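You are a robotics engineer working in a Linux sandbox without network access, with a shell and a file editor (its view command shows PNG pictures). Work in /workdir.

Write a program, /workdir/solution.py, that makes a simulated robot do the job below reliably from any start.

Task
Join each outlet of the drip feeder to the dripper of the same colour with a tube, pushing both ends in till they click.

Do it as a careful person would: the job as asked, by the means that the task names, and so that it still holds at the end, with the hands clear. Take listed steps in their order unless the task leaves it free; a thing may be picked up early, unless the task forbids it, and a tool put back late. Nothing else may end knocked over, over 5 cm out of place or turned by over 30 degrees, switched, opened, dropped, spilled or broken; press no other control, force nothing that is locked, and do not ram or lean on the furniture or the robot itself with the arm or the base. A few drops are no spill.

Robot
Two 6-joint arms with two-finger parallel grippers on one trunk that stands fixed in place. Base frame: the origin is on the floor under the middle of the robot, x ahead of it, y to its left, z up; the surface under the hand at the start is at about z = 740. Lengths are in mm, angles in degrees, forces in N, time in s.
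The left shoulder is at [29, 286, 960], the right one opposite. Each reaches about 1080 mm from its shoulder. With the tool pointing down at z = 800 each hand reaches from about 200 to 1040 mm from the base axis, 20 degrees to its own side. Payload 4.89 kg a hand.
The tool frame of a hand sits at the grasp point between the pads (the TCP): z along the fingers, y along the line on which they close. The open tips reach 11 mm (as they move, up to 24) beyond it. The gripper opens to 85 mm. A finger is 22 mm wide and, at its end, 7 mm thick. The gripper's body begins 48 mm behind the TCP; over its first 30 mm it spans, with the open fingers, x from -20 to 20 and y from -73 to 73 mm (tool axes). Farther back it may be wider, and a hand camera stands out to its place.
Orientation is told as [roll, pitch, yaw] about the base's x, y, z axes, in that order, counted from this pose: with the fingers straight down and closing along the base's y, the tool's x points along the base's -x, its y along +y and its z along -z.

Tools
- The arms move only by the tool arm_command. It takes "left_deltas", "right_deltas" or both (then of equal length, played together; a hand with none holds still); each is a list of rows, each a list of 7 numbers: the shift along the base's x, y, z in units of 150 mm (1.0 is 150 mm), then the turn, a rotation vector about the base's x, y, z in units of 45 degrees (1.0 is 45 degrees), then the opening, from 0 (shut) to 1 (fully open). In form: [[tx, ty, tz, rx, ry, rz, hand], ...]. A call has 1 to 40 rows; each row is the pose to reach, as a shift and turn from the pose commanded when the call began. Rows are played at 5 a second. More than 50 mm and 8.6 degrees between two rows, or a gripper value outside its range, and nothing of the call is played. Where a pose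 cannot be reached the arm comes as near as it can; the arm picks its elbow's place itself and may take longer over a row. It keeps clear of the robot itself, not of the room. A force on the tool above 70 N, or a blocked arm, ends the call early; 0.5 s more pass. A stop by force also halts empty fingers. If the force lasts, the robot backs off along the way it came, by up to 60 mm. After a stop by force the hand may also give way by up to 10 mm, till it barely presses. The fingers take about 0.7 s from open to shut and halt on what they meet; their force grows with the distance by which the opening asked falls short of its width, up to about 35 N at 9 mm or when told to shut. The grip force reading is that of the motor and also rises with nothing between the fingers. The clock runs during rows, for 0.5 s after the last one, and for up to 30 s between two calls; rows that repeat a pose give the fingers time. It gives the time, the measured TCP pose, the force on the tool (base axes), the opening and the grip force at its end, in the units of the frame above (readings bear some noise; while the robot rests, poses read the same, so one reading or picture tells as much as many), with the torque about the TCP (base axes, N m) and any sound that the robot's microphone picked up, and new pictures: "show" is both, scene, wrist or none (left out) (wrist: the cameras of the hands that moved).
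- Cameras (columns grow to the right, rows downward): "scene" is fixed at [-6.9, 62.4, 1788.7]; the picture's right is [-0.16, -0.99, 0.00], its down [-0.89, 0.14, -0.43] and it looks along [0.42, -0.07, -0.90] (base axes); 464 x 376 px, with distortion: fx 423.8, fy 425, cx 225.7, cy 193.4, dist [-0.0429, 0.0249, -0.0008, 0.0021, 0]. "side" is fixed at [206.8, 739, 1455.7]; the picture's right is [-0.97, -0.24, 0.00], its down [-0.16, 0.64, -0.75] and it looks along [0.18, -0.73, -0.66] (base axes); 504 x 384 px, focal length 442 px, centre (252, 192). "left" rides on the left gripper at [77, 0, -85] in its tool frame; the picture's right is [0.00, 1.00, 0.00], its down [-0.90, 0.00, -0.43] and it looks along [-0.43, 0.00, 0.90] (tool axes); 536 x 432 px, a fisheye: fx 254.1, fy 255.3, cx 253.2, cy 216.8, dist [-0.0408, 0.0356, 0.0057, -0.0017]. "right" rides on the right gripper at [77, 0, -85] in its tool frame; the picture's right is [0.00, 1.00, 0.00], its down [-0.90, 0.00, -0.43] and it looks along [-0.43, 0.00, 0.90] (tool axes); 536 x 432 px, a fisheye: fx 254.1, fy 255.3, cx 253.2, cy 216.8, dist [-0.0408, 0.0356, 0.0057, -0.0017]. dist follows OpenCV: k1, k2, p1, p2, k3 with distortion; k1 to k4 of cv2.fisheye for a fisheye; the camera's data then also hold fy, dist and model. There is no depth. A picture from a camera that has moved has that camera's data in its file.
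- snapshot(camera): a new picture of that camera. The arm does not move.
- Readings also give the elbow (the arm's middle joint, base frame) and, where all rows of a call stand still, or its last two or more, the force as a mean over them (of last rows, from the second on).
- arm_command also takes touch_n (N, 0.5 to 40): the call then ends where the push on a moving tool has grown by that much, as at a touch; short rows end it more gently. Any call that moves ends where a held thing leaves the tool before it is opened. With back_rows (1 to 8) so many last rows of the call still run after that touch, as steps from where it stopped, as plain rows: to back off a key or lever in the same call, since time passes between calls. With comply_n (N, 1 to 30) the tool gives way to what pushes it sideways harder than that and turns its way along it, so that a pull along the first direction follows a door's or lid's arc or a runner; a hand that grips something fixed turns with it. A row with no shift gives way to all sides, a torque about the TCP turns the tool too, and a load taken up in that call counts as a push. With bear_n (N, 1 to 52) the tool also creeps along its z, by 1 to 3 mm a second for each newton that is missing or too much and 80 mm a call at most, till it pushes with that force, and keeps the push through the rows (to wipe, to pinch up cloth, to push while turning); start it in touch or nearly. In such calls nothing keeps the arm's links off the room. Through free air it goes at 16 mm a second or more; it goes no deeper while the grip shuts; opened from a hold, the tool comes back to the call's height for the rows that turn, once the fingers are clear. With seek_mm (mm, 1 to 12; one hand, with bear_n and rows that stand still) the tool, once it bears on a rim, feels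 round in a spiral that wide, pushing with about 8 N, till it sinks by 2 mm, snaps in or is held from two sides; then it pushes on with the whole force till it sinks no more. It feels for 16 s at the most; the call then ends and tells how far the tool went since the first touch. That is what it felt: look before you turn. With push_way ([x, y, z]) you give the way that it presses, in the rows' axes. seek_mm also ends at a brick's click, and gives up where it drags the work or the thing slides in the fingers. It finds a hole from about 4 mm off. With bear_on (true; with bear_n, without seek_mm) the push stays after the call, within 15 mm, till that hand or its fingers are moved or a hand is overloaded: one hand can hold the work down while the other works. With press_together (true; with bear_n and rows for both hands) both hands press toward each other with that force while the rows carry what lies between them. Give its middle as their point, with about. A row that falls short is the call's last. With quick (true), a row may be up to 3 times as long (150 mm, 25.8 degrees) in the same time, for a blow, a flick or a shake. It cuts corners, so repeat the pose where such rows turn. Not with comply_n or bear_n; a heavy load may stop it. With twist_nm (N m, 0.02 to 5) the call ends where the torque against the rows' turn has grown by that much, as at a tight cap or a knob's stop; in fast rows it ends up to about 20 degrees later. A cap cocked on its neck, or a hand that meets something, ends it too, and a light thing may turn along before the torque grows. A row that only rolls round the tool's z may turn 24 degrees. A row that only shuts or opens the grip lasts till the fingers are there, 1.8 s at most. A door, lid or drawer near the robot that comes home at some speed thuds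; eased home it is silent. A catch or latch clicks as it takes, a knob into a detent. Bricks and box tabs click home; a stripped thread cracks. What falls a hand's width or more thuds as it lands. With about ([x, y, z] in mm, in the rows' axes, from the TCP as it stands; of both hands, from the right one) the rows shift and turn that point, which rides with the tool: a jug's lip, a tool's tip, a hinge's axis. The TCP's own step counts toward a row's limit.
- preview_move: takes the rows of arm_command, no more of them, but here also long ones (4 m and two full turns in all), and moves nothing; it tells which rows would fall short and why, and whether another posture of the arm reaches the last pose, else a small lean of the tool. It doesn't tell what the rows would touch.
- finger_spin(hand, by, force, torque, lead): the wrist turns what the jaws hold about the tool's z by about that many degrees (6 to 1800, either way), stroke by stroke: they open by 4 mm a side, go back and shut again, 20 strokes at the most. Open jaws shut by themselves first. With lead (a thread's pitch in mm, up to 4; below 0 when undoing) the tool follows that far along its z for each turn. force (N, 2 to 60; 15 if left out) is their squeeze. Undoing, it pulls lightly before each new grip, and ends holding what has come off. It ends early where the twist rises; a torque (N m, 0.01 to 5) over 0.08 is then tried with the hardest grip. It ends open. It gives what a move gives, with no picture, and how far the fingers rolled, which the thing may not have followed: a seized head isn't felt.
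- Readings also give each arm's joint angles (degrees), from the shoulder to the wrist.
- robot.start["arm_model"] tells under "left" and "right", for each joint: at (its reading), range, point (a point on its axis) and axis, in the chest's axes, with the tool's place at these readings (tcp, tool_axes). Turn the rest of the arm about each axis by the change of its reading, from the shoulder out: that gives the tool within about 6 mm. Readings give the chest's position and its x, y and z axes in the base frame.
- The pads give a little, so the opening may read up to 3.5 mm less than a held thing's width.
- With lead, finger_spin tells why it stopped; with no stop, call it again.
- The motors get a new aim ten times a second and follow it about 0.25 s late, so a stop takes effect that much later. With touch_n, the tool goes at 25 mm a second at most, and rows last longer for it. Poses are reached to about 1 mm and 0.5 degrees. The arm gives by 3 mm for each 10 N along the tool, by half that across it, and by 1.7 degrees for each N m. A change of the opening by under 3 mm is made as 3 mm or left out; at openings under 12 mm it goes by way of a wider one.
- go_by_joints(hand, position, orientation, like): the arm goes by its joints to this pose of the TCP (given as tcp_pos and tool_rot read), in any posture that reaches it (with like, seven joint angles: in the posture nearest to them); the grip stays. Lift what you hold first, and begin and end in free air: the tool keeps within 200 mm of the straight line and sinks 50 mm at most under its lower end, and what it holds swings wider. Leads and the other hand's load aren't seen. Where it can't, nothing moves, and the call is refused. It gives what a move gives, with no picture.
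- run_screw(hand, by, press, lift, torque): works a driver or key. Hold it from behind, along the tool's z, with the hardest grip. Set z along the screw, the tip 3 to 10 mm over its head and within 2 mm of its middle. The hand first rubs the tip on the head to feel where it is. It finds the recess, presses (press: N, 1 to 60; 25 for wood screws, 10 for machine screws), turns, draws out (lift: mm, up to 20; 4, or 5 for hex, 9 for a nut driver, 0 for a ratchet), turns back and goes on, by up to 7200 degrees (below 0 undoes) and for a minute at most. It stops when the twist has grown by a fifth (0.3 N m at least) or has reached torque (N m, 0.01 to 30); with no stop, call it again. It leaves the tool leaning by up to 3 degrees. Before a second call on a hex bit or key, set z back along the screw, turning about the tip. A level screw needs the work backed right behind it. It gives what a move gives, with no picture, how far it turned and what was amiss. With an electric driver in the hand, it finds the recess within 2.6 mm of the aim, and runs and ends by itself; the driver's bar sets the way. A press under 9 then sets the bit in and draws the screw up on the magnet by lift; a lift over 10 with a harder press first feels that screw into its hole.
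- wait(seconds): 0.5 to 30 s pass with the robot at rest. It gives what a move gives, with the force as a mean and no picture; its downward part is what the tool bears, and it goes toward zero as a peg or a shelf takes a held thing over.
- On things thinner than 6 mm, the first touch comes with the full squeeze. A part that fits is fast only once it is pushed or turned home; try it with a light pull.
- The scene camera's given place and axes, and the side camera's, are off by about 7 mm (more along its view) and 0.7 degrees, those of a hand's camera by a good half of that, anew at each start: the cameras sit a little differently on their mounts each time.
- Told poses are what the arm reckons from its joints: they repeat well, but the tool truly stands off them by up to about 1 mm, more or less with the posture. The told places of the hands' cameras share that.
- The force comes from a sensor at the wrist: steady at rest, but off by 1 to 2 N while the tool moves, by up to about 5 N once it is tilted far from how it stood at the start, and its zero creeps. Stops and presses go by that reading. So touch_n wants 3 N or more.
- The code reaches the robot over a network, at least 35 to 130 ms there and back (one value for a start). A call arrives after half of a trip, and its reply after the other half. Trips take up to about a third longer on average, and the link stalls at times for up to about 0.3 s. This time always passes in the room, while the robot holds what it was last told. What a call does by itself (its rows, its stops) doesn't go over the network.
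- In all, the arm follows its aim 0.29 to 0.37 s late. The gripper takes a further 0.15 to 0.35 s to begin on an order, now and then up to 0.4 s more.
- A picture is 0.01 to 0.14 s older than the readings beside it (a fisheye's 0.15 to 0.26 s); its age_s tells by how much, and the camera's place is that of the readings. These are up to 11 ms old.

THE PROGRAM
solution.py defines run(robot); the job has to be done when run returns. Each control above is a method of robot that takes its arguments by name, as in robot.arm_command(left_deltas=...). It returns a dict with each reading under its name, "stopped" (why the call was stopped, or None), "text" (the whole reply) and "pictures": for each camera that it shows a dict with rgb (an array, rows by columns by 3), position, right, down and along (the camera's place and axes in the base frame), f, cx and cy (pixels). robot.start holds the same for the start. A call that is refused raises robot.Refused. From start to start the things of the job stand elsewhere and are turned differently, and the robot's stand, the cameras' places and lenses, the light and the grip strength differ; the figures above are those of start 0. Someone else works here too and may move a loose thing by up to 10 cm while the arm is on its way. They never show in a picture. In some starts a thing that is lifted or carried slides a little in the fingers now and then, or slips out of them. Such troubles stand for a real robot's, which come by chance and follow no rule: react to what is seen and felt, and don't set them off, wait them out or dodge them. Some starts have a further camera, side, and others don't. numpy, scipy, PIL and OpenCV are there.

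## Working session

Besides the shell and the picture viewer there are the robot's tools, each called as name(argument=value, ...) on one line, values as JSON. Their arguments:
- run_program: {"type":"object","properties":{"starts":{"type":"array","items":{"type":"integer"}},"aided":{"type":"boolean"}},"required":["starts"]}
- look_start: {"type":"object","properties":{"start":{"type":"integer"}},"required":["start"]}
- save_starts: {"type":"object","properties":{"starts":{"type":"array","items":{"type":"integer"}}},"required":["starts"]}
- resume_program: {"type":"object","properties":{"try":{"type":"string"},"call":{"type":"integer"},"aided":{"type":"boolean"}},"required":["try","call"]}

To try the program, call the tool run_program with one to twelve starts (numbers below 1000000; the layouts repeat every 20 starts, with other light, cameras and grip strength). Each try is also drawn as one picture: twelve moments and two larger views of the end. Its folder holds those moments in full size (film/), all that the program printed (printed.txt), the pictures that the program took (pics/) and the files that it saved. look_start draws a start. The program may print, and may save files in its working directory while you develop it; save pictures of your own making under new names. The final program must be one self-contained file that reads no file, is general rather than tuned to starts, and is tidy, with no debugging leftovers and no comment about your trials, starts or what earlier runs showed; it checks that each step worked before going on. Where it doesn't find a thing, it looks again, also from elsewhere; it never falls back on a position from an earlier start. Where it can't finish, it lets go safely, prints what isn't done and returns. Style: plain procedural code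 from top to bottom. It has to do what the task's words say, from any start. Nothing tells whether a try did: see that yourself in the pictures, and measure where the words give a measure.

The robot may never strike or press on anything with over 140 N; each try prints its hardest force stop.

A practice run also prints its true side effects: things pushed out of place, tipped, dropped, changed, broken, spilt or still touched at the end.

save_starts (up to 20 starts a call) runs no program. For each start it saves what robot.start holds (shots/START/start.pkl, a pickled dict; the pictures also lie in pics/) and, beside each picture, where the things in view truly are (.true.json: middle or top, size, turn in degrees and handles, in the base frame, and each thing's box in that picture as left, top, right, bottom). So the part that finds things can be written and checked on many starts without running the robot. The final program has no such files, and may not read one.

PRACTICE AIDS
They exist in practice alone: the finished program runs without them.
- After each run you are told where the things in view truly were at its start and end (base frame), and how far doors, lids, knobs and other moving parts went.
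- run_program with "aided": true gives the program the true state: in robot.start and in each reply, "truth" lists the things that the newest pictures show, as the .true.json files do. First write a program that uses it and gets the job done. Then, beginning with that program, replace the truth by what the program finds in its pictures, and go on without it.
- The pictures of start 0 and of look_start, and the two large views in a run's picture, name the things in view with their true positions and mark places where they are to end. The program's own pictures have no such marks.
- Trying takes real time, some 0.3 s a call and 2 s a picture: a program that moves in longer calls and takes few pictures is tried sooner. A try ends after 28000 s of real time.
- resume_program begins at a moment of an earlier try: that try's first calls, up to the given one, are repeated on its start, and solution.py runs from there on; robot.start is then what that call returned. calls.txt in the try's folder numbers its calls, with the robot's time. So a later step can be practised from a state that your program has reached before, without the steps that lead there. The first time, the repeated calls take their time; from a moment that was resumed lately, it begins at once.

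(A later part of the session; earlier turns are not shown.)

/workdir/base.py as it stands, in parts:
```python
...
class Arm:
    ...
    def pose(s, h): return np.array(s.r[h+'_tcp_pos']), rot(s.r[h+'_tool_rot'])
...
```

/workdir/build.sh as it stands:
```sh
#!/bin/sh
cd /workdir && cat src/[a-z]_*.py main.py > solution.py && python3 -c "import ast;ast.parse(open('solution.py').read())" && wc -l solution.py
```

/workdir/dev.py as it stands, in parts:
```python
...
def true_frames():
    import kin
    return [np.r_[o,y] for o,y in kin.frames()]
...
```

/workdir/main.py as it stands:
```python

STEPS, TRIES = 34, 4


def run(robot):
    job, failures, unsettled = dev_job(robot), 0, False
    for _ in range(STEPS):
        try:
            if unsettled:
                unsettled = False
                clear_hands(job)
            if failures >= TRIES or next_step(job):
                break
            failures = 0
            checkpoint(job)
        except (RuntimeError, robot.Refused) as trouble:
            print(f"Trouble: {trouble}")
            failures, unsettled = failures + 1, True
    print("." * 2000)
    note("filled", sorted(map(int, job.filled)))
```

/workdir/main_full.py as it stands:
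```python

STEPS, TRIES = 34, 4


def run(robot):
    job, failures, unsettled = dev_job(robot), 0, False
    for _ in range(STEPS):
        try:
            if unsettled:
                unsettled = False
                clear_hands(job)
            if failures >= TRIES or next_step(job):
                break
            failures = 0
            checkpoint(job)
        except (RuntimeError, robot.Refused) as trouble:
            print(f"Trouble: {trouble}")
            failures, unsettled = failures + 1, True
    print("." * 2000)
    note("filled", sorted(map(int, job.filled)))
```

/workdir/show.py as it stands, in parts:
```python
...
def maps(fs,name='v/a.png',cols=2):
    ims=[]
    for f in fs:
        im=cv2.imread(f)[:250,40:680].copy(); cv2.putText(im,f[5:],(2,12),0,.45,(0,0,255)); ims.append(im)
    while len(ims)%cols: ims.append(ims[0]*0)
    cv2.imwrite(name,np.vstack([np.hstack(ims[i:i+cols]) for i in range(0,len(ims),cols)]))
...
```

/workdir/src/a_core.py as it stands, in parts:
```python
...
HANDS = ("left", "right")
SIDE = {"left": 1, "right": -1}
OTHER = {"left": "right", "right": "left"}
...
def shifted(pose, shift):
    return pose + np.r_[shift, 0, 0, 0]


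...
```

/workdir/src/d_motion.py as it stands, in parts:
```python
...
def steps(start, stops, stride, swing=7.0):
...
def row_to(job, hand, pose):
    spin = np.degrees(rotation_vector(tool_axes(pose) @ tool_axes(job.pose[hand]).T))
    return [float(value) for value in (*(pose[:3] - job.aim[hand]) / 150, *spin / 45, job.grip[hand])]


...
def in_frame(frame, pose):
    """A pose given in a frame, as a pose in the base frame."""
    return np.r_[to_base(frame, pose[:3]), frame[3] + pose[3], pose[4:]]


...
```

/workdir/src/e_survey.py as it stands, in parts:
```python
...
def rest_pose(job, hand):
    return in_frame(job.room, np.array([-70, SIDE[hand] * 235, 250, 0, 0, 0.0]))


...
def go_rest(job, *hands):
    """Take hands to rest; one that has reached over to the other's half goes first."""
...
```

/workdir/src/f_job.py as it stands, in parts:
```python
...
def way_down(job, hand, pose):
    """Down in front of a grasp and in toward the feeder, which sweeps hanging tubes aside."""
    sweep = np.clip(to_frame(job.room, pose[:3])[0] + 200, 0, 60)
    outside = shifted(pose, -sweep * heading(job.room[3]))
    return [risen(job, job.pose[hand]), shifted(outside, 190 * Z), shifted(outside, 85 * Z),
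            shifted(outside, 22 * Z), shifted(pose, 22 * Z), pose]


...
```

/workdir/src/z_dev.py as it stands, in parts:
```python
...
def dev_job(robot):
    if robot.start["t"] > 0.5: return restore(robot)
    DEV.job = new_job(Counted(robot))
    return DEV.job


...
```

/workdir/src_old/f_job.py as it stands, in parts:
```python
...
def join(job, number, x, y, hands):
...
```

run_program(starts=[63,73])

```text
start 63: the program ran to its end; ended at 434 s after 288 calls; force stops 0; side effects: none; picture: runs/027_start63/film.png
truly, at the start (base frame, mm): drip tube middle [274.0, 190.0, 752.0]; tube end middle [253.0, 315.0, 755.0], turned 40.0 degrees; tube end middle [297.0, 314.0, 755.0], turned 32.0 degrees; drip tube middle [272.0, -95.0, 752.0]; tube end middle [251.0, 30.0, 755.0], turned 40.0 degrees; tube end middle [295.0, 29.0, 755.0], turned 32.0 degrees; drip tube middle [270.0, -380.0, 752.0]; tube end middle [249.0, -255.0, 755.0], turned 40.0 degrees; tube end middle [293.0, -256.0, 755.0], turned 32.0 degrees; drip tube middle [362.0, 189.0, 752.0]; tube end middle [341.0, 314.0, 755.0], turned 40.0 degrees; tube end middle [385.0, 313.0, 755.0], turned 32.0 degrees; drip tube middle [360.0, -96.0, 752.0]; tube end middle [339.0, 29.0, 755.0], turned 40.0 degrees; tube end middle [383.0, 28.0, 755.0], turned 32.0 degrees; drip tube middle [358.0, -381.0, 752.0]
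truly, at the end (base frame, mm): drip tube middle [274.0, 190.0, 752.0]; tube end middle [253.0, 315.0, 756.0], turned 23.0 degrees; tube end middle [297.0, 314.0, 755.0], turned 23.0 degrees; drip tube middle [363.0, 83.0, 855.0]; tube end middle [472.0, 142.0, 840.0], turned -119.0 degrees; tube end middle [432.0, -3.0, 791.0], turned 136.0 degrees; drip tube middle [266.0, -380.0, 752.0]; tube end middle [249.0, -255.0, 756.0], turned 30.0 degrees; tube end middle [274.0, -255.0, 756.0], turned 17.0 degrees; drip tube middle [362.0, 189.0, 752.0]; tube end middle [341.0, 314.0, 755.0], turned 30.0 degrees; tube end middle [385.0, 313.0, 755.0], turned 25.0 degrees; drip tube middle [407.0, 135.0, 833.0]; tube end middle [473.0, 301.0, 839.0], turned -124.0 degrees; tube end middle [432.0, -42.0, 791.0], turned 83.0 degrees; drip tube middle [410.0, -265.0, 814.0]
.0, 1128.1]
right_tool_rot: [0.1, -0.1, -0.8]
right_force: [0.1, -0.3, 0.3]
right_moment: [0.04, 0.01, 0.0]
right_width: 21.6
right_gripper_force: 0.1
right_joint angles: [-27.9, -18.5, 0.0, 107.4, 89.0, 89.9, -27.1]
right_elbow: [-56.1, -351.0, 1363.0]
left joints allow a turn about the tool's z of: [30.0, 0.0]
chest position: [0.2, -0.0, 960.1]
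chest axes: [[1.0, -0.0001, -0.0001], [0.0001, 1.0, 0.0], [0.0001, 0.0, 1.0]]
Trouble: an arm fell short of its goal
................................................................................................................................................................................................................................................................................................................................................................................................................................................................................................................................................................................................................................................................................................................................................................................................................................................................................................................................................................................................................................................................................................................................................................................................................................................................................................................................................................................................................................................................................................................................................................................................................................................................................................................................................................................................................................................................................................................................................................................................................................................................................
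  434 filled [0, 3, 4, 6, 8, 10]

start 73: the program ran to its end; ended at 698 s after 482 calls; force stops 0; side effects: none; picture: runs/027_start73/film.png
truly, at the start (base frame, mm): drip tube middle [433.0, 168.0, 752.0]; tube end middle [405.0, 291.0, 755.0], turned 44.0 degrees; tube end middle [449.0, 294.0, 755.0], turned 35.0 degrees; drip tube middle [449.0, -117.0, 752.0]; tube end middle [421.0, 6.0, 755.0], turned 44.0 degrees; tube end middle [465.0, 9.0, 755.0], turned 35.0 degrees; drip tube middle [465.0, -401.0, 752.0]; tube end middle [437.0, -278.0, 755.0], turned 44.0 degrees; tube end middle [481.0, -276.0, 755.0], turned 35.0 degrees; drip tube middle [521.0, 173.0, 752.0]; tube end middle [493.0, 296.0, 755.0], turned 44.0 degrees; tube end middle [536.0, 298.0, 755.0], turned 35.0 degrees; drip tube middle [537.0, -112.0, 752.0]; tube end middle [509.0, 11.0, 755.0], turned 44.0 degrees; tube end middle [552.0, 14.0, 755.0], turned 35.0 degrees; drip tube middle [553.0, -396.0, 752.0]
truly, at the end (base frame, mm): drip tube middle [602.0, -270.0, 829.0]; tube end middle [666.0, -436.0, 839.0], turned 176.0 degrees; tube end middle [608.0, -95.0, 791.0], turned 113.0 degrees; drip tube middle [528.0, 74.0, 840.0]; tube end middle [634.0, 133.0, 840.0], turned -119.0 degrees; tube end middle [604.0, -14.0, 791.0], turned 105.0 degrees; drip tube middle [569.0, -223.0, 831.0]; tube end middle [657.0, -277.0, 839.0], turned 157.0 degrees; tube end middle [610.0, -134.0, 791.0], turned 136.0 degrees; drip tube middle [528.0, 125.0, 850.0]; tube end middle [630.0, 212.0, 839.0], turned -130.0 degrees; tube end middle [602.0, 26.0, 791.0], turned 114.0 degrees; drip tube middle [570.0, 122.0, 828.0]; tube end middle [625.0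, 292.0, 839.0], turned -122.0 degrees; tube end middle [606.0, -53.0, 791.0], turned 83.0 degrees; drip tube middle [597.0, -276.0, 812.0]
  4.6] tip 1.5 match 0.85
  683   socket [-1.2  0.4  0. ] clarity 0.55 drift 1.1
  683   probe [0. 0.] 0
  686   push 0 0 depth 2.5 load 3.8 [-0.1  2. ] False
  687   push 0 0 depth 3.5 load 6.7 [0.4 0.5] False
  688   push 0 0 depth 5.6 load 8.3 [0.5 0.4] False
  689   push 0 0 depth 7.3 load 13.9 [1.2 1.2] False
  690   heard snap
  690   push 0 0 depth 11.5 load 9.7 [-2.5  1. ] True
  693 checkpoint call 476
  698 over 0 tubes sure 1.00 []
.....................................................................................................................................................................................................................................................................................................................................................................................................................................................................................................................................................................................................................................................................................................................................................................................................................................................................................................................................................................................................................................................................................................................................................................................................................................................................................................................................................................................................................................................................................................................................................................................................................................................................................................................................................................................................................................................................................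...........................................................................................................................................................................................
  698 filled [0, 1, 2, 3, 4, 5, 6, 7, 8, 9, 10, 11]
```

```bash
cd /workdir; cp -r src src_027; python show.py 027_start63 290 | cut -c1-420; grep -m1 -A22 " short " runs/027_start63/printed.txt | grep -i "reach\|allow\|joint\|tcp\|rot"; echo; python show.py 027_start73 260 | cut -c1-420; python -c "
import show,glob
show.maps(sorted(glob.glob('runs/027_start73/map_*.png'))[5:]+sorted(glob.glob('runs/027_start63/map_*.png'))[7:8])"
```

```text
297 grip 12.7 [0.9 -0.6 2.1] | checkpoint call 207
314 over 3 tubes sure 0.94 [[-128.8 -422.1 6.5 -112.1 0.0]]
314 pick [-128.8 -422.1 6.5 -112.1 0.0] right 36 -5 -112.5 | fit [-128.4 -421.5 6.6 -114.4 3.1] match 0.88 | near [-128.2 -422.1 5.0 -113.3 -2.4] match 0.88 | near flat [-128.4 -422.2 5.3 -113.5 -0.0] match 0.86 | down [0.3 -0.4 0 0 0.1 -0.3] [-0.1 0.8 -0.2] | grip 12.7 held [-7.6 0 33.7 180 36 ] y -0.2
331 dripper 4 yaw -37.5 room 11 height 110 | in hand [0 -0.3 -0.2 0 2.1] tip 0.3 match 0.86 | socket [0 1.2 0 ] clarity 1.04 drift 0.3 | probe [0 0.] 0
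     push (0,0) 3.3/3 4.1/5 6.3/5 7.7/11 9.5/17 | heard snap
     push (0,0) 13.8/8! | checkpoint call 235
358 over 3 tubes sure 1.00 []
362 drag left [-190.2 -231.3 24 ] [-166.3 -90.9 26 ] yaw 90 to 90
366 short t: 365.7
Trouble: an arm fell short of its goal
377 over 3 tubes sure 1.00 []
382 drag left [-190.2 -231.3 24 ] [-166.3 -90.9 26 ] yaw 90 to 90
386 short t: 385.6
Trouble: an arm fell short of its goal
397 over 3 tubes sure 1.00 []
402 drag left [-190.8 -231.2 24 ] [-166.9 -90.9 26 ] yaw 84 to 84
406 short t: 405.6
Trouble: an arm fell short of its goal
417 over 3 tubes sure 1.00 []
421 drag left [-190.8 -231.2 24 ] [-166.9 -90.9 26 ] yaw 84 to 84
425 short t: 425.1
Trouble: an arm fell short of its goal
434 filled [0 3 4 6 8 10]
left_tcp_pos: [247.9, -259.0, 965.2]
left_tool_rot: [0.2, -0.1, 83.5]
left_joint angles: [63.5, 30.9, 0.0, 76.4, 107.1, 89.9, 147.0]
left hand out of reach, approached as far as the arm can: row 14 (row 14: the arm would meet the other arm; short by 36.0 mm and 7.0 degrees)
right_tcp_pos: [438.5, -467.5, 1128.8]
right_tool_rot: [-0.1, -0.1, -0.3]
right_joint angles: [-27.7, -18.5, 0.0, 107.4, 88.9, 90.0, -27.5]
left joints allow a turn about the tool's z of: [40.0, -20.0]

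263 hold [-6.4 10.4 42.7] [75 -42 125.] -15 15 | probe [0 0.] 0
     push (0,0) 1.8/4 2.8/5 5.8/7 7.2/13 | heard snap
     push (0,0) 11.2/10! | checkpoint call 196
279 over 3 tubes sure 1.00 [[-146.9 -44.7 6.5 94.0 0.0]]
279 drag right [-146.2 -55.7 24 ] [-90.1 -389.2 26 ] yaw -82 to 84 | grip 12.7 [0.6 0.2 2.2] | checkpoint call 209
307 over 3 tubes sure 1.00 [[-122.1 -425.5 6.5 -108.5 0.0]]
307 pick [-122.1 -425.5 6.5 -108.5 0.0] right 32 0 -105.0 | fit [-121.9 -426.0 3.5 -112.9 6.2] match 0.88 | near [-121.9 -423.7 4.1 -110.4 -3.3] match 0.88 | near flat [-122.1 -424.0 4.6 -110.6 -0.0] match 0.84 | down [-0.3 0.3 -0.3 -0.2 -0.1 -0.1] [-0.7 -0.6 2.5] | grip 12.7 held [-9.9 0 32.5 180 31.9] y 0.4
322 dripper 4 yaw -30.0 room 13 height 110 | in hand [0 -1.1 -0.9 0 0.8] tip -0.8 match 0.90 | socket [-1.4 0.3 0 ] clarity 1.06 drift 1.1 | probe [0 0.] 0
     push (0,0) -0.2/9 | probe [2.5 0 ] 0
     push (0,0) -0.3/10 | probe [-2.5 0 ] 0
     push (0,0) 1.7/2 2.5/4 5.6/6 6.7/12 | heard snap
     push (0,0) 10.2/9! | checkpoint call 243
358 over 3 tubes sure 1.00 []
358 drag right [-189.3 -195.8 24 ] [-165 -56 26.] yaw -90 to -86 | grip 12.7 [0.4 0.6 1.6] | checkpoint call 255
379 over 3 tubes sure 0.88 []
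379 pick [-93.1 -69.3 6.5 71.5 0.0] right 15 0 75.0 | fit [-93.5 -69.3 7.6 73.4 -2.3] match 0.87 | near [-93.7 -69.0 6.9 74.3 -2.6] match 0.91 | near flat [-93.6 -68.8 7.2 74.5 -0.0] match 0.90 | down [-0.1 0 0.5 0.1 -0.1 0.2] [-0.1 0.1 0.1] | grip 12.7 held [-14.1 0 25.3 180 14.9] y -0.2
394 outlet 1 50 55 | in hand [0 -0.8 2.4 0 4.5] tip 3.3 match 0.86 | socket [0 0.7 0.2] clarity 0.37 drift 0.8 | hold [-7.6 12.9 43.6] [75 -40 125.] -15 15 | probe [0 0.] 0
     push (0,0) 2.2/3 3.6/6 6.1/6 7.2/11 | heard snap
     push (0,0) 11.5/8! | checkpoint call 288
423 over 2 tubes sure 1.00 [[-163.3 58.5 6.5 79.0 0.0]]
423 drag right [-165.4 47.7 24 ] [-90.1 -389.2 26 ] yaw -98 to 84 | grip 12.7 [1.8 0.1 2.2] | checkpoint call 301
450 over 2 tubes sure 1.00 [[-111.3 -396.1 6.5 -108.5 0.0]]
450 pick [-111.3 -396.1 6.5 -108.5 0.0] right 32 0 -105.0 | fit [-112.0 -398.7 3.9 -111.2 4.8] match 0.87 | near [-112.2 -396.4 5.3 -109.3 -1.6] match 0.89 | near flat [-112.3 -396.5 5.5 -109.9 -0.0] match 0.88 | down [-0.3 -0.2 0 0.1 0 0.3] [-1.1 -0.4 1.9] | grip 12.7 held [-9.9 0 31.5 180 32 ] y -0.0
464 dripper 3 yaw -30.0 room 10 height 110 | in hand [0 -1.2 -0.1 0 2.1] tip 0.4 match 0.89 | socket [-0.5 0.6 0 ] clarity 0.72 drift 1.2 | probe [0 0.] 0
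     push (0,0) 2.2/3 4.5/3 6.0/8 7.2/12 | heard snap
     push (0,0) 11.3/11! | checkpoint call 329
489 over 2 tubes sure 1.00 []
489 pick [-56.0 385.6 6.5 86.5 0.0] left 15 0 90.0 | fit [-56.7 384.2 7.2 87.0 -7.0] match 0.83 | near [-56.2 386.1 6.1 89.0 -1.8] match 0.89 | near flat [-56.2 386.3 6.2 89.3 -0.0] match 0.89 | down [0.3 0 0.9 -0.1 -0.3 0.1] [-1.1 -1.7 0.1] | grip 12.7 held [-14 0 25.8 180 14.7] y 0.3
503 outlet 5 50 55 | in hand [0 -0.4 0.4 0 4.8] tip 1.4 match 0.78 | socket [0 0.3 1 ] clarity 0.41 drift 0.4 | hold [-3.9 -8.3 39.5] [75 80 125.] -15 15 | probe [0 0.] 0
     push (0,0) 1.9/0 3.6/3 5.5/6 8.5/5 9.9/11 10.6/14 | heard snap
     push (0,0) 14.2/8! | checkpoint call 364
536 over 1 tubes sure 1.00 [[-111.0 330.4 6.5 56.5 0.0]]
536 pick [-111.0 330.4 6.5 56.5 0.0] left 32 0 60.0 | fit [-111.6 331.1 7.2 59.4 -7.3] match 0.82 | near [-110.2 333.0 5.5 60.4 -8.0] match 0.82 | near flat [-109.2 334.7 5.6 61.3 -0.0] match 0.79 | down [-0.1 0 0.2 0.2 -0.2 -0.3] [-1.3 -2.7 -0.5] | grip 12.7 held [-10.1 0 31.9 180 31.8] y -0.1
549 dripper 1 yaw 37.5 room 10 height 110 | in hand [0 -0.2 0 0 2.9] tip 0.6 match 0.85 | socket [0.5 0.1 0 ] clarity 0.85 drift 0.2 | probe [0 0.] 0
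     push (0,0) 3.1/0 5.1/2 7.3/6 9.3/7 10.4/14 10.9/17 | behind 8.1 [-1.3 -0.8 7.3]
     push (9,0) 0.7/9 | heard snap
     push (9,0) 5.0/6! | checkpoint call 397
580 over 1 tubes sure 1.00 []
580 pick [-144.6 386.6 6.5 86.5 0.0] left 15 0 90.0 | fit [-144.7 384.7 8.2 88.3 -2.7] match 0.88 | near [-144.0 386.7 5.8 88.7 -2.6] match 0.88 | near flat [-144.0 386.9 6.0 89.1 -0.0] match 0.88 | down [0.1 0 0.6 -0.1 0.3 0.1] [-1.4 -1.4 -0.1] | grip 12.7 held [-13.8 0 25.9 180 15.3] y 0.0
594 outlet 2 50 55 | in hand [0 -0.3 -0.7 0 0.1] tip -0.7 match 0.71 | socket [0 0.3 0.6] clarity 0.20 drift 0.3 | hold [-3.7 -7.4 40.9] [75 -40 125.] -15 15 | probe [0 0.] 0
     push (0,0) 2.7/0 4.3/4 7.1/5 8.0/8 9.4/13 10.6/17 | heard snap | behind 7.2 [1.1 0.2 0.9] | checkpoint call 434
629 over 0 tubes sure 1.00 [[-140.1 216.4 6.5 79.0 0.0]]
632 drag right [-142.2 205.6 24 ] [-90.1 -349.2 26 ] yaw -98 to 84 | grip 12.7 [-0.3 0.4 2.8] | checkpoint call 448
658 over 0 tubes sure 1.00 [[-117.3 -347.6 6.5 -108.5 0.0]]
658 pick [-117.3 -347.6 6.5 -108.5 0.0] right 32 0 -105.0 | fit [-118.3 -348.4 4.1 -112.3 3.0] match 0.86 | near [-118.5 -346.9 5.3 -111.5 -1.2] match 0.89 | near flat [-118.6 -347.0 5.4 -111.6 -0.0] match 0.88 | down [0.1 0.1 0.4 -0.1 0.1 0.3] [-0.1 -0.4 1 ] | grip 12.7 held [-10 0 32 180 32.1] y -0.0
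672 dripper 5 yaw -7.5 room 16 height 55 | in hand [0 -1.1 0.5 0 4.6] tip 1.5 match 0.85 | socket [-1.2 0.4 0 ] clarity 0.55 drift 1.1 | probe [0 0.] 0
     push (0,0) 2.5/4 3.5/7 5.6/8 7.3/14 | heard snap
     push (0,0) 11.5/10! | checkpoint call 476
698 over 0 tubes sure 1.00 []
698 filled [0 1 2 3 4 5 6 7 8 9 10 11]
```

View /workdir/v/a.png

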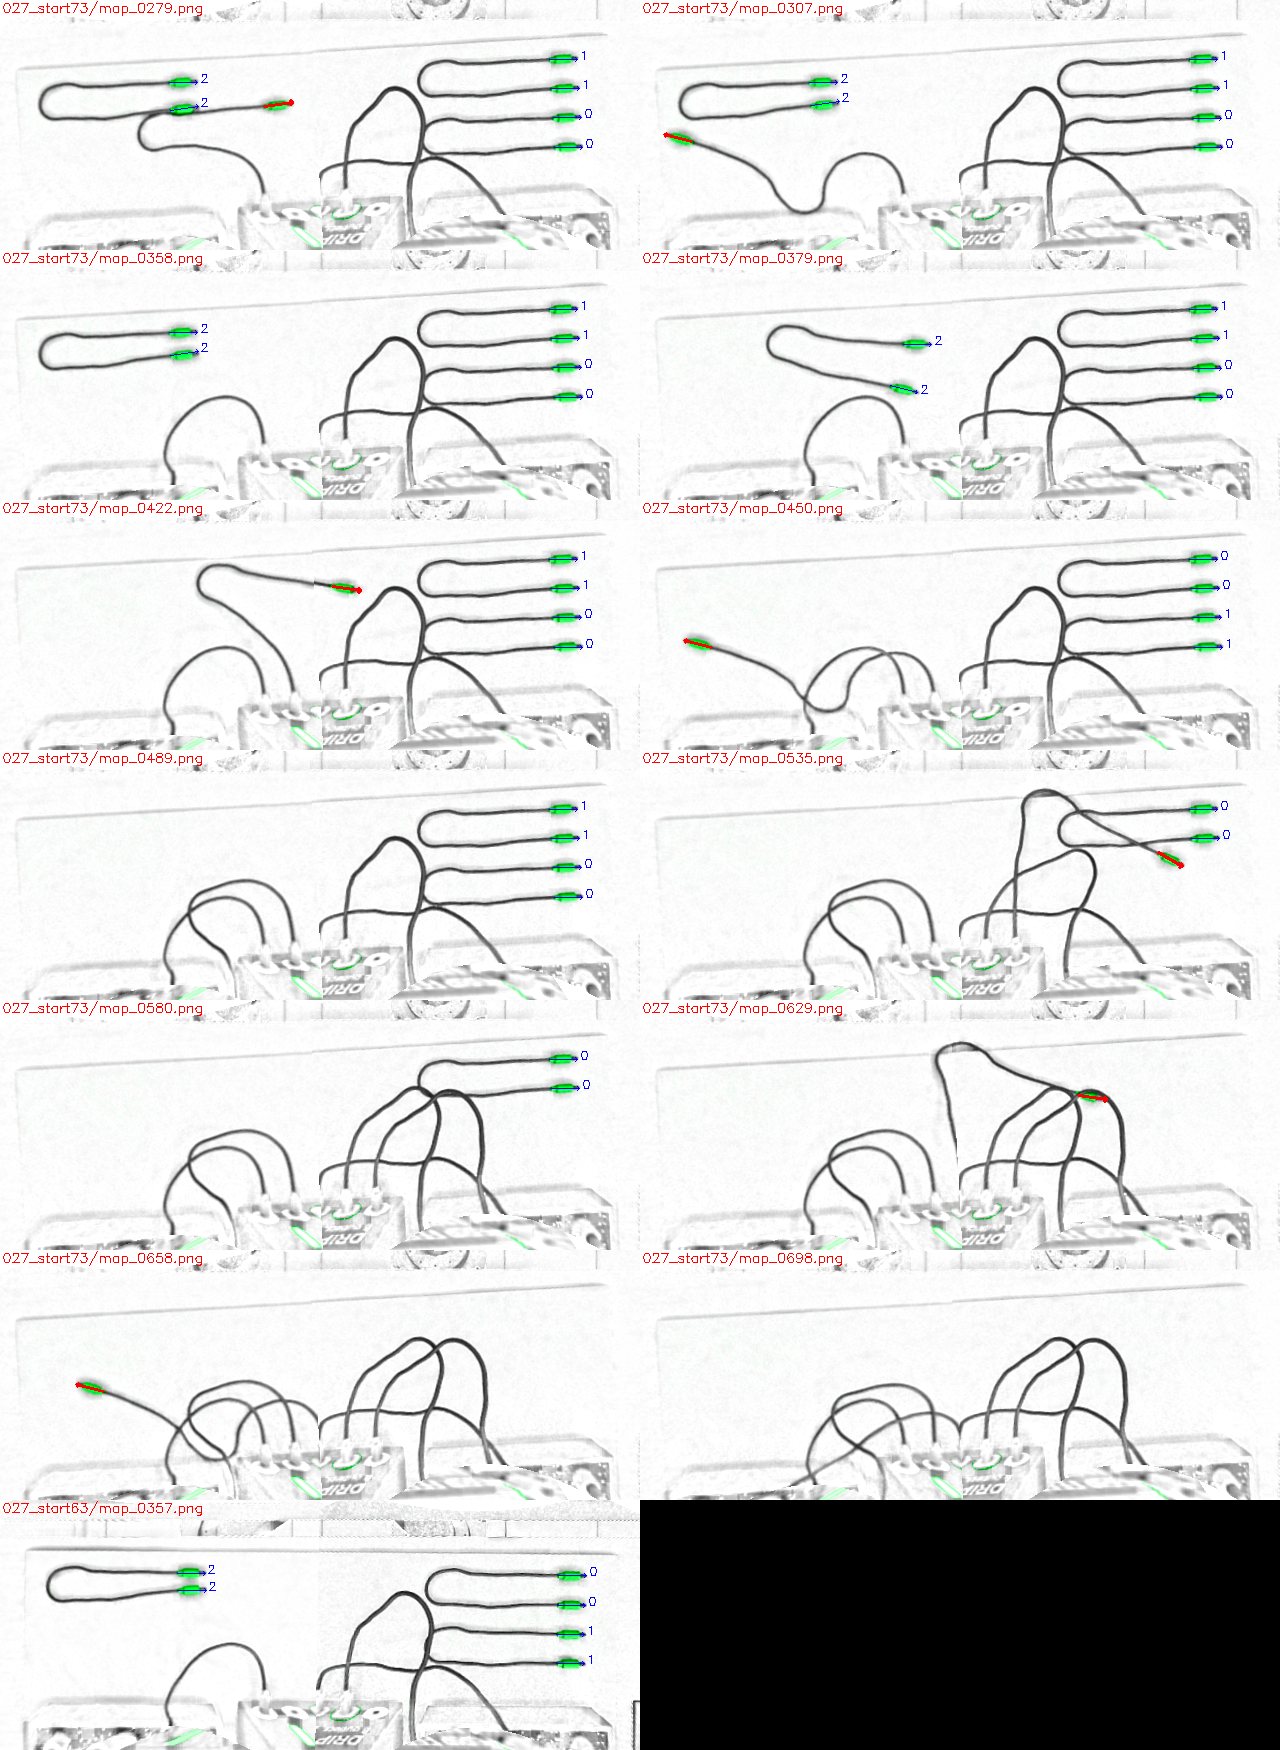

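View /workdir/runs/027_start73/film.png

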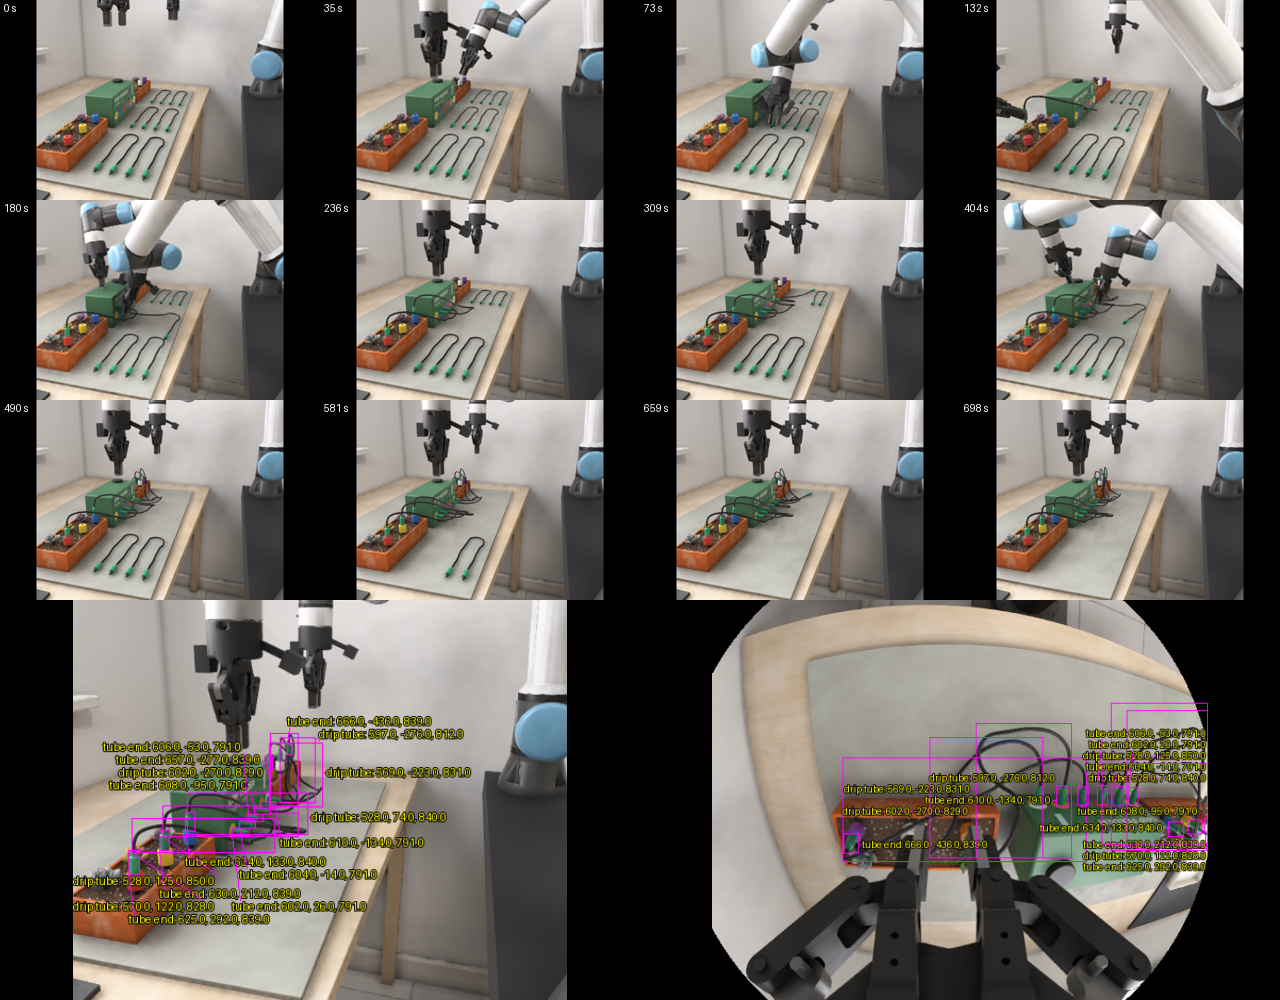

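```bash
cd /workdir && cp main.py main_full.py; python - <<'EOF'
from dev import *
F=true_frames()
open('main.py','w').write('FR=np.array(%s)\n'%[F[i].round(1).tolist() for i in (3,17,19,10,6,2)]+'''
def run(robot):
    job = dev_job(robot)
    job.room = job.feeder = FR[0]
    go_rest(job, *HANDS)
    out = []
    for aside in ([70,170,130],[50,170,250],[0,200,250],[-50,200,300],[100,170,330],[-60,230,150]):
      line = str(aside)
      for f in FR:
        job.room = job.feeder = f
        line += " |"
        for hand, spot in (("left", (-190, -231)), ("left", (-146, -330)), ("right", (-140, 214)), ("right", (-150, 330))):
            other = OTHER[hand]
            P = shifted(rest_pose(job, other), np.array(aside) * [1, SIDE[other], 1])
            ok = 0
            for yaw in (-90, 90):
                s = in_frame(f, np.array([*spot, 24, yaw, 0, 0.]))
                way = [job.pose[hand]] * 2 + steps(job.pose[hand], way_down(job, hand, s), 80, 20)
                w2 = [(P + job.pose[other]) / 2] + [P] * (len(way) - 1)
                t = robot.preview_move(**{hand + "_deltas": [row_to(job, hand, p) for p in way], other + "_deltas": [row_to(job, other, p) for p in w2]})["text"]
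                line += "o" if "short" not in t else "A" if "other arm" in t else "b" if "body" in t else "x"
            line += " "
      out.append(line)
    open("out.txt", "w").write("\\n".join(out))
    print("." * 2000)
''')
EOF
./build.sh
```

```text
1394 solution.py
```

run_program(starts=[3], aided=true)

```text
start 3: the program ran to its end; ended at 30 s after 289 calls; force stops 0; side effects: none; picture: runs/028_start3/film.png
truly, at the start (base frame, mm): drip tube middle [274.0, 190.0, 752.0]; tube end middle [253.0, 315.0, 755.0], turned 40.0 degrees; tube end middle [297.0, 314.0, 755.0], turned 32.0 degrees; drip tube middle [272.0, -95.0, 752.0]; tube end middle [251.0, 30.0, 755.0], turned 40.0 degrees; tube end middle [295.0, 29.0, 755.0], turned 32.0 degrees; drip tube middle [270.0, -380.0, 752.0]; tube end middle [249.0, -255.0, 755.0], turned 40.0 degrees; tube end middle [293.0, -256.0, 755.0], turned 32.0 degrees; drip tube middle [362.0, 189.0, 752.0]; tube end middle [341.0, 314.0, 755.0], turned 40.0 degrees; tube end middle [385.0, 314.0, 755.0], turned 32.0 degrees; drip tube middle [360.0, -96.0, 752.0]; tube end middle [339.0, 29.0, 755.0], turned 40.0 degrees; tube end middle [383.0, 29.0, 755.0], turned 32.0 degrees; drip tube middle [358.0, -381.0, 752.0]
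truly, at the end (base frame, mm): drip tube middle [274.0, 190.0, 752.0]; tube end middle [253.0, 315.0, 755.0], turned 40.0 degrees; tube end middle [297.0, 314.0, 755.0], turned 32.0 degrees; drip tube middle [272.0, -95.0, 752.0]; tube end middle [251.0, 30.0, 755.0], turned 40.0 degrees; tube end middle [295.0, 29.0, 755.0], turned 32.0 degrees; drip tube middle [270.0, -380.0, 752.0]; tube end middle [249.0, -255.0, 755.0], turned 40.0 degrees; tube end middle [293.0, -256.0, 755.0], turned 32.0 degrees; drip tube middle [362.0, 189.0, 752.0]; tube end middle [341.0, 314.0, 755.0], turned 40.0 degrees; tube end middle [385.0, 314.0, 755.0], turned 32.0 degrees; drip tube middle [360.0, -96.0, 752.0]; tube end middle [339.0, 29.0, 755.0], turned 40.0 degrees; tube end middle [383.0, 29.0, 755.0], turned 32.0 degrees; drip tube middle [358.0, -381.0, 752.0]
.....................................................................................................................................................................................................................................................................................................................................................................................................................................................................................................................................................................................................................................................................................................................................................................................................................................................................................................................................................................................................................................................................................................................................................................................................................................................................................................................................................................................................................................................................................................................................................................................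...........................................................................................................................................................................................................................................................................................................................................................................................................................................................................................
```

```bash
cd /workdir && cp main_full.py main.py && ./build.sh; cat runs/028_start3/out.txt
```

```text
1388 solution.py
[70, 170, 130] |AA AA oo oo  |AA AA oo oo  |oo oo oo oo  |oo xx oo oo  |oo oo oo oo  |oo xx oo oo 
[50, 170, 250] |AA AA oo oo  |AA AA oo oo  |oo oo oo oo  |oo xx oo oo  |oo oo oo oo  |oo xx oo oo 
[0, 200, 250] |AA AA oo AA  |AA AA oo oo  |oo oo oo oo  |oo xx oo oo  |oo oo oo oo  |oo xx oo oo 
[-50, 200, 300] |AA AA oo AA  |AA AA oo AA  |oo oo oo AA  |oo xx oo oo  |oo oo oo oo  |oo xx oo oo 
[100, 170, 330] |AA AA oo oo  |AA AA oo oo  |oo oo oo oo  |oo xx oo oo  |oo oo oo oo  |oo xx oo oo 
[-60, 230, 150] |AA AA oo AA  |AA AA oo AA  |oo oo oo AA  |AA xx oo oo  |oo oo oo oo  |oo xx oo oo 
```

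```bash
cd /workdir && ls && wc -l src/*.py main.py && cat main.py
```

```text
a.txt
b.txt
base.py
bias.py
build.sh
cam.py
crop.py
dev.py
ed.py
kin.py
lint.py
main.py
main_full.py
mm.py
mont.py
p1.py
pics
runs
shots
show.py
solution.py
src
src_015
src_023
src_027
src_old
start0
t1.py
t2.py
t3.py
t4.py
t5.py
t6.py
t7.py
t8.py
tr.py
u1.py
u10.py
u2.py
u3.py
u4.py
u5.py
u6.py
u7.py
u8.py
u9.py
v
w1.py
w2.py
w3.py
w4.py
w5.py
x1.py
x2.py
x3.py
x4.py
x5.py
  135 src/a_core.py
  162 src/b_fixtures.py
  139 src/c_tubes.py
  209 src/d_motion.py
  108 src/e_survey.py
  552 src/f_job.py
   63 src/z_dev.py
   20 main.py
 1388 total

STEPS, TRIES = 34, 4


def run(robot):
    job, failures, unsettled = dev_job(robot), 0, False
    for _ in range(STEPS):
        try:
            if unsettled:
                unsettled = False
                clear_hands(job)
            if failures >= TRIES or next_step(job):
                break
            failures = 0
            checkpoint(job)
        except (RuntimeError, robot.Refused) as trouble:
            print(f"Trouble: {trouble}")
            failures, unsettled = failures + 1, True
    print("." * 2000)
    note("filled", sorted(map(int, job.filled)))
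```

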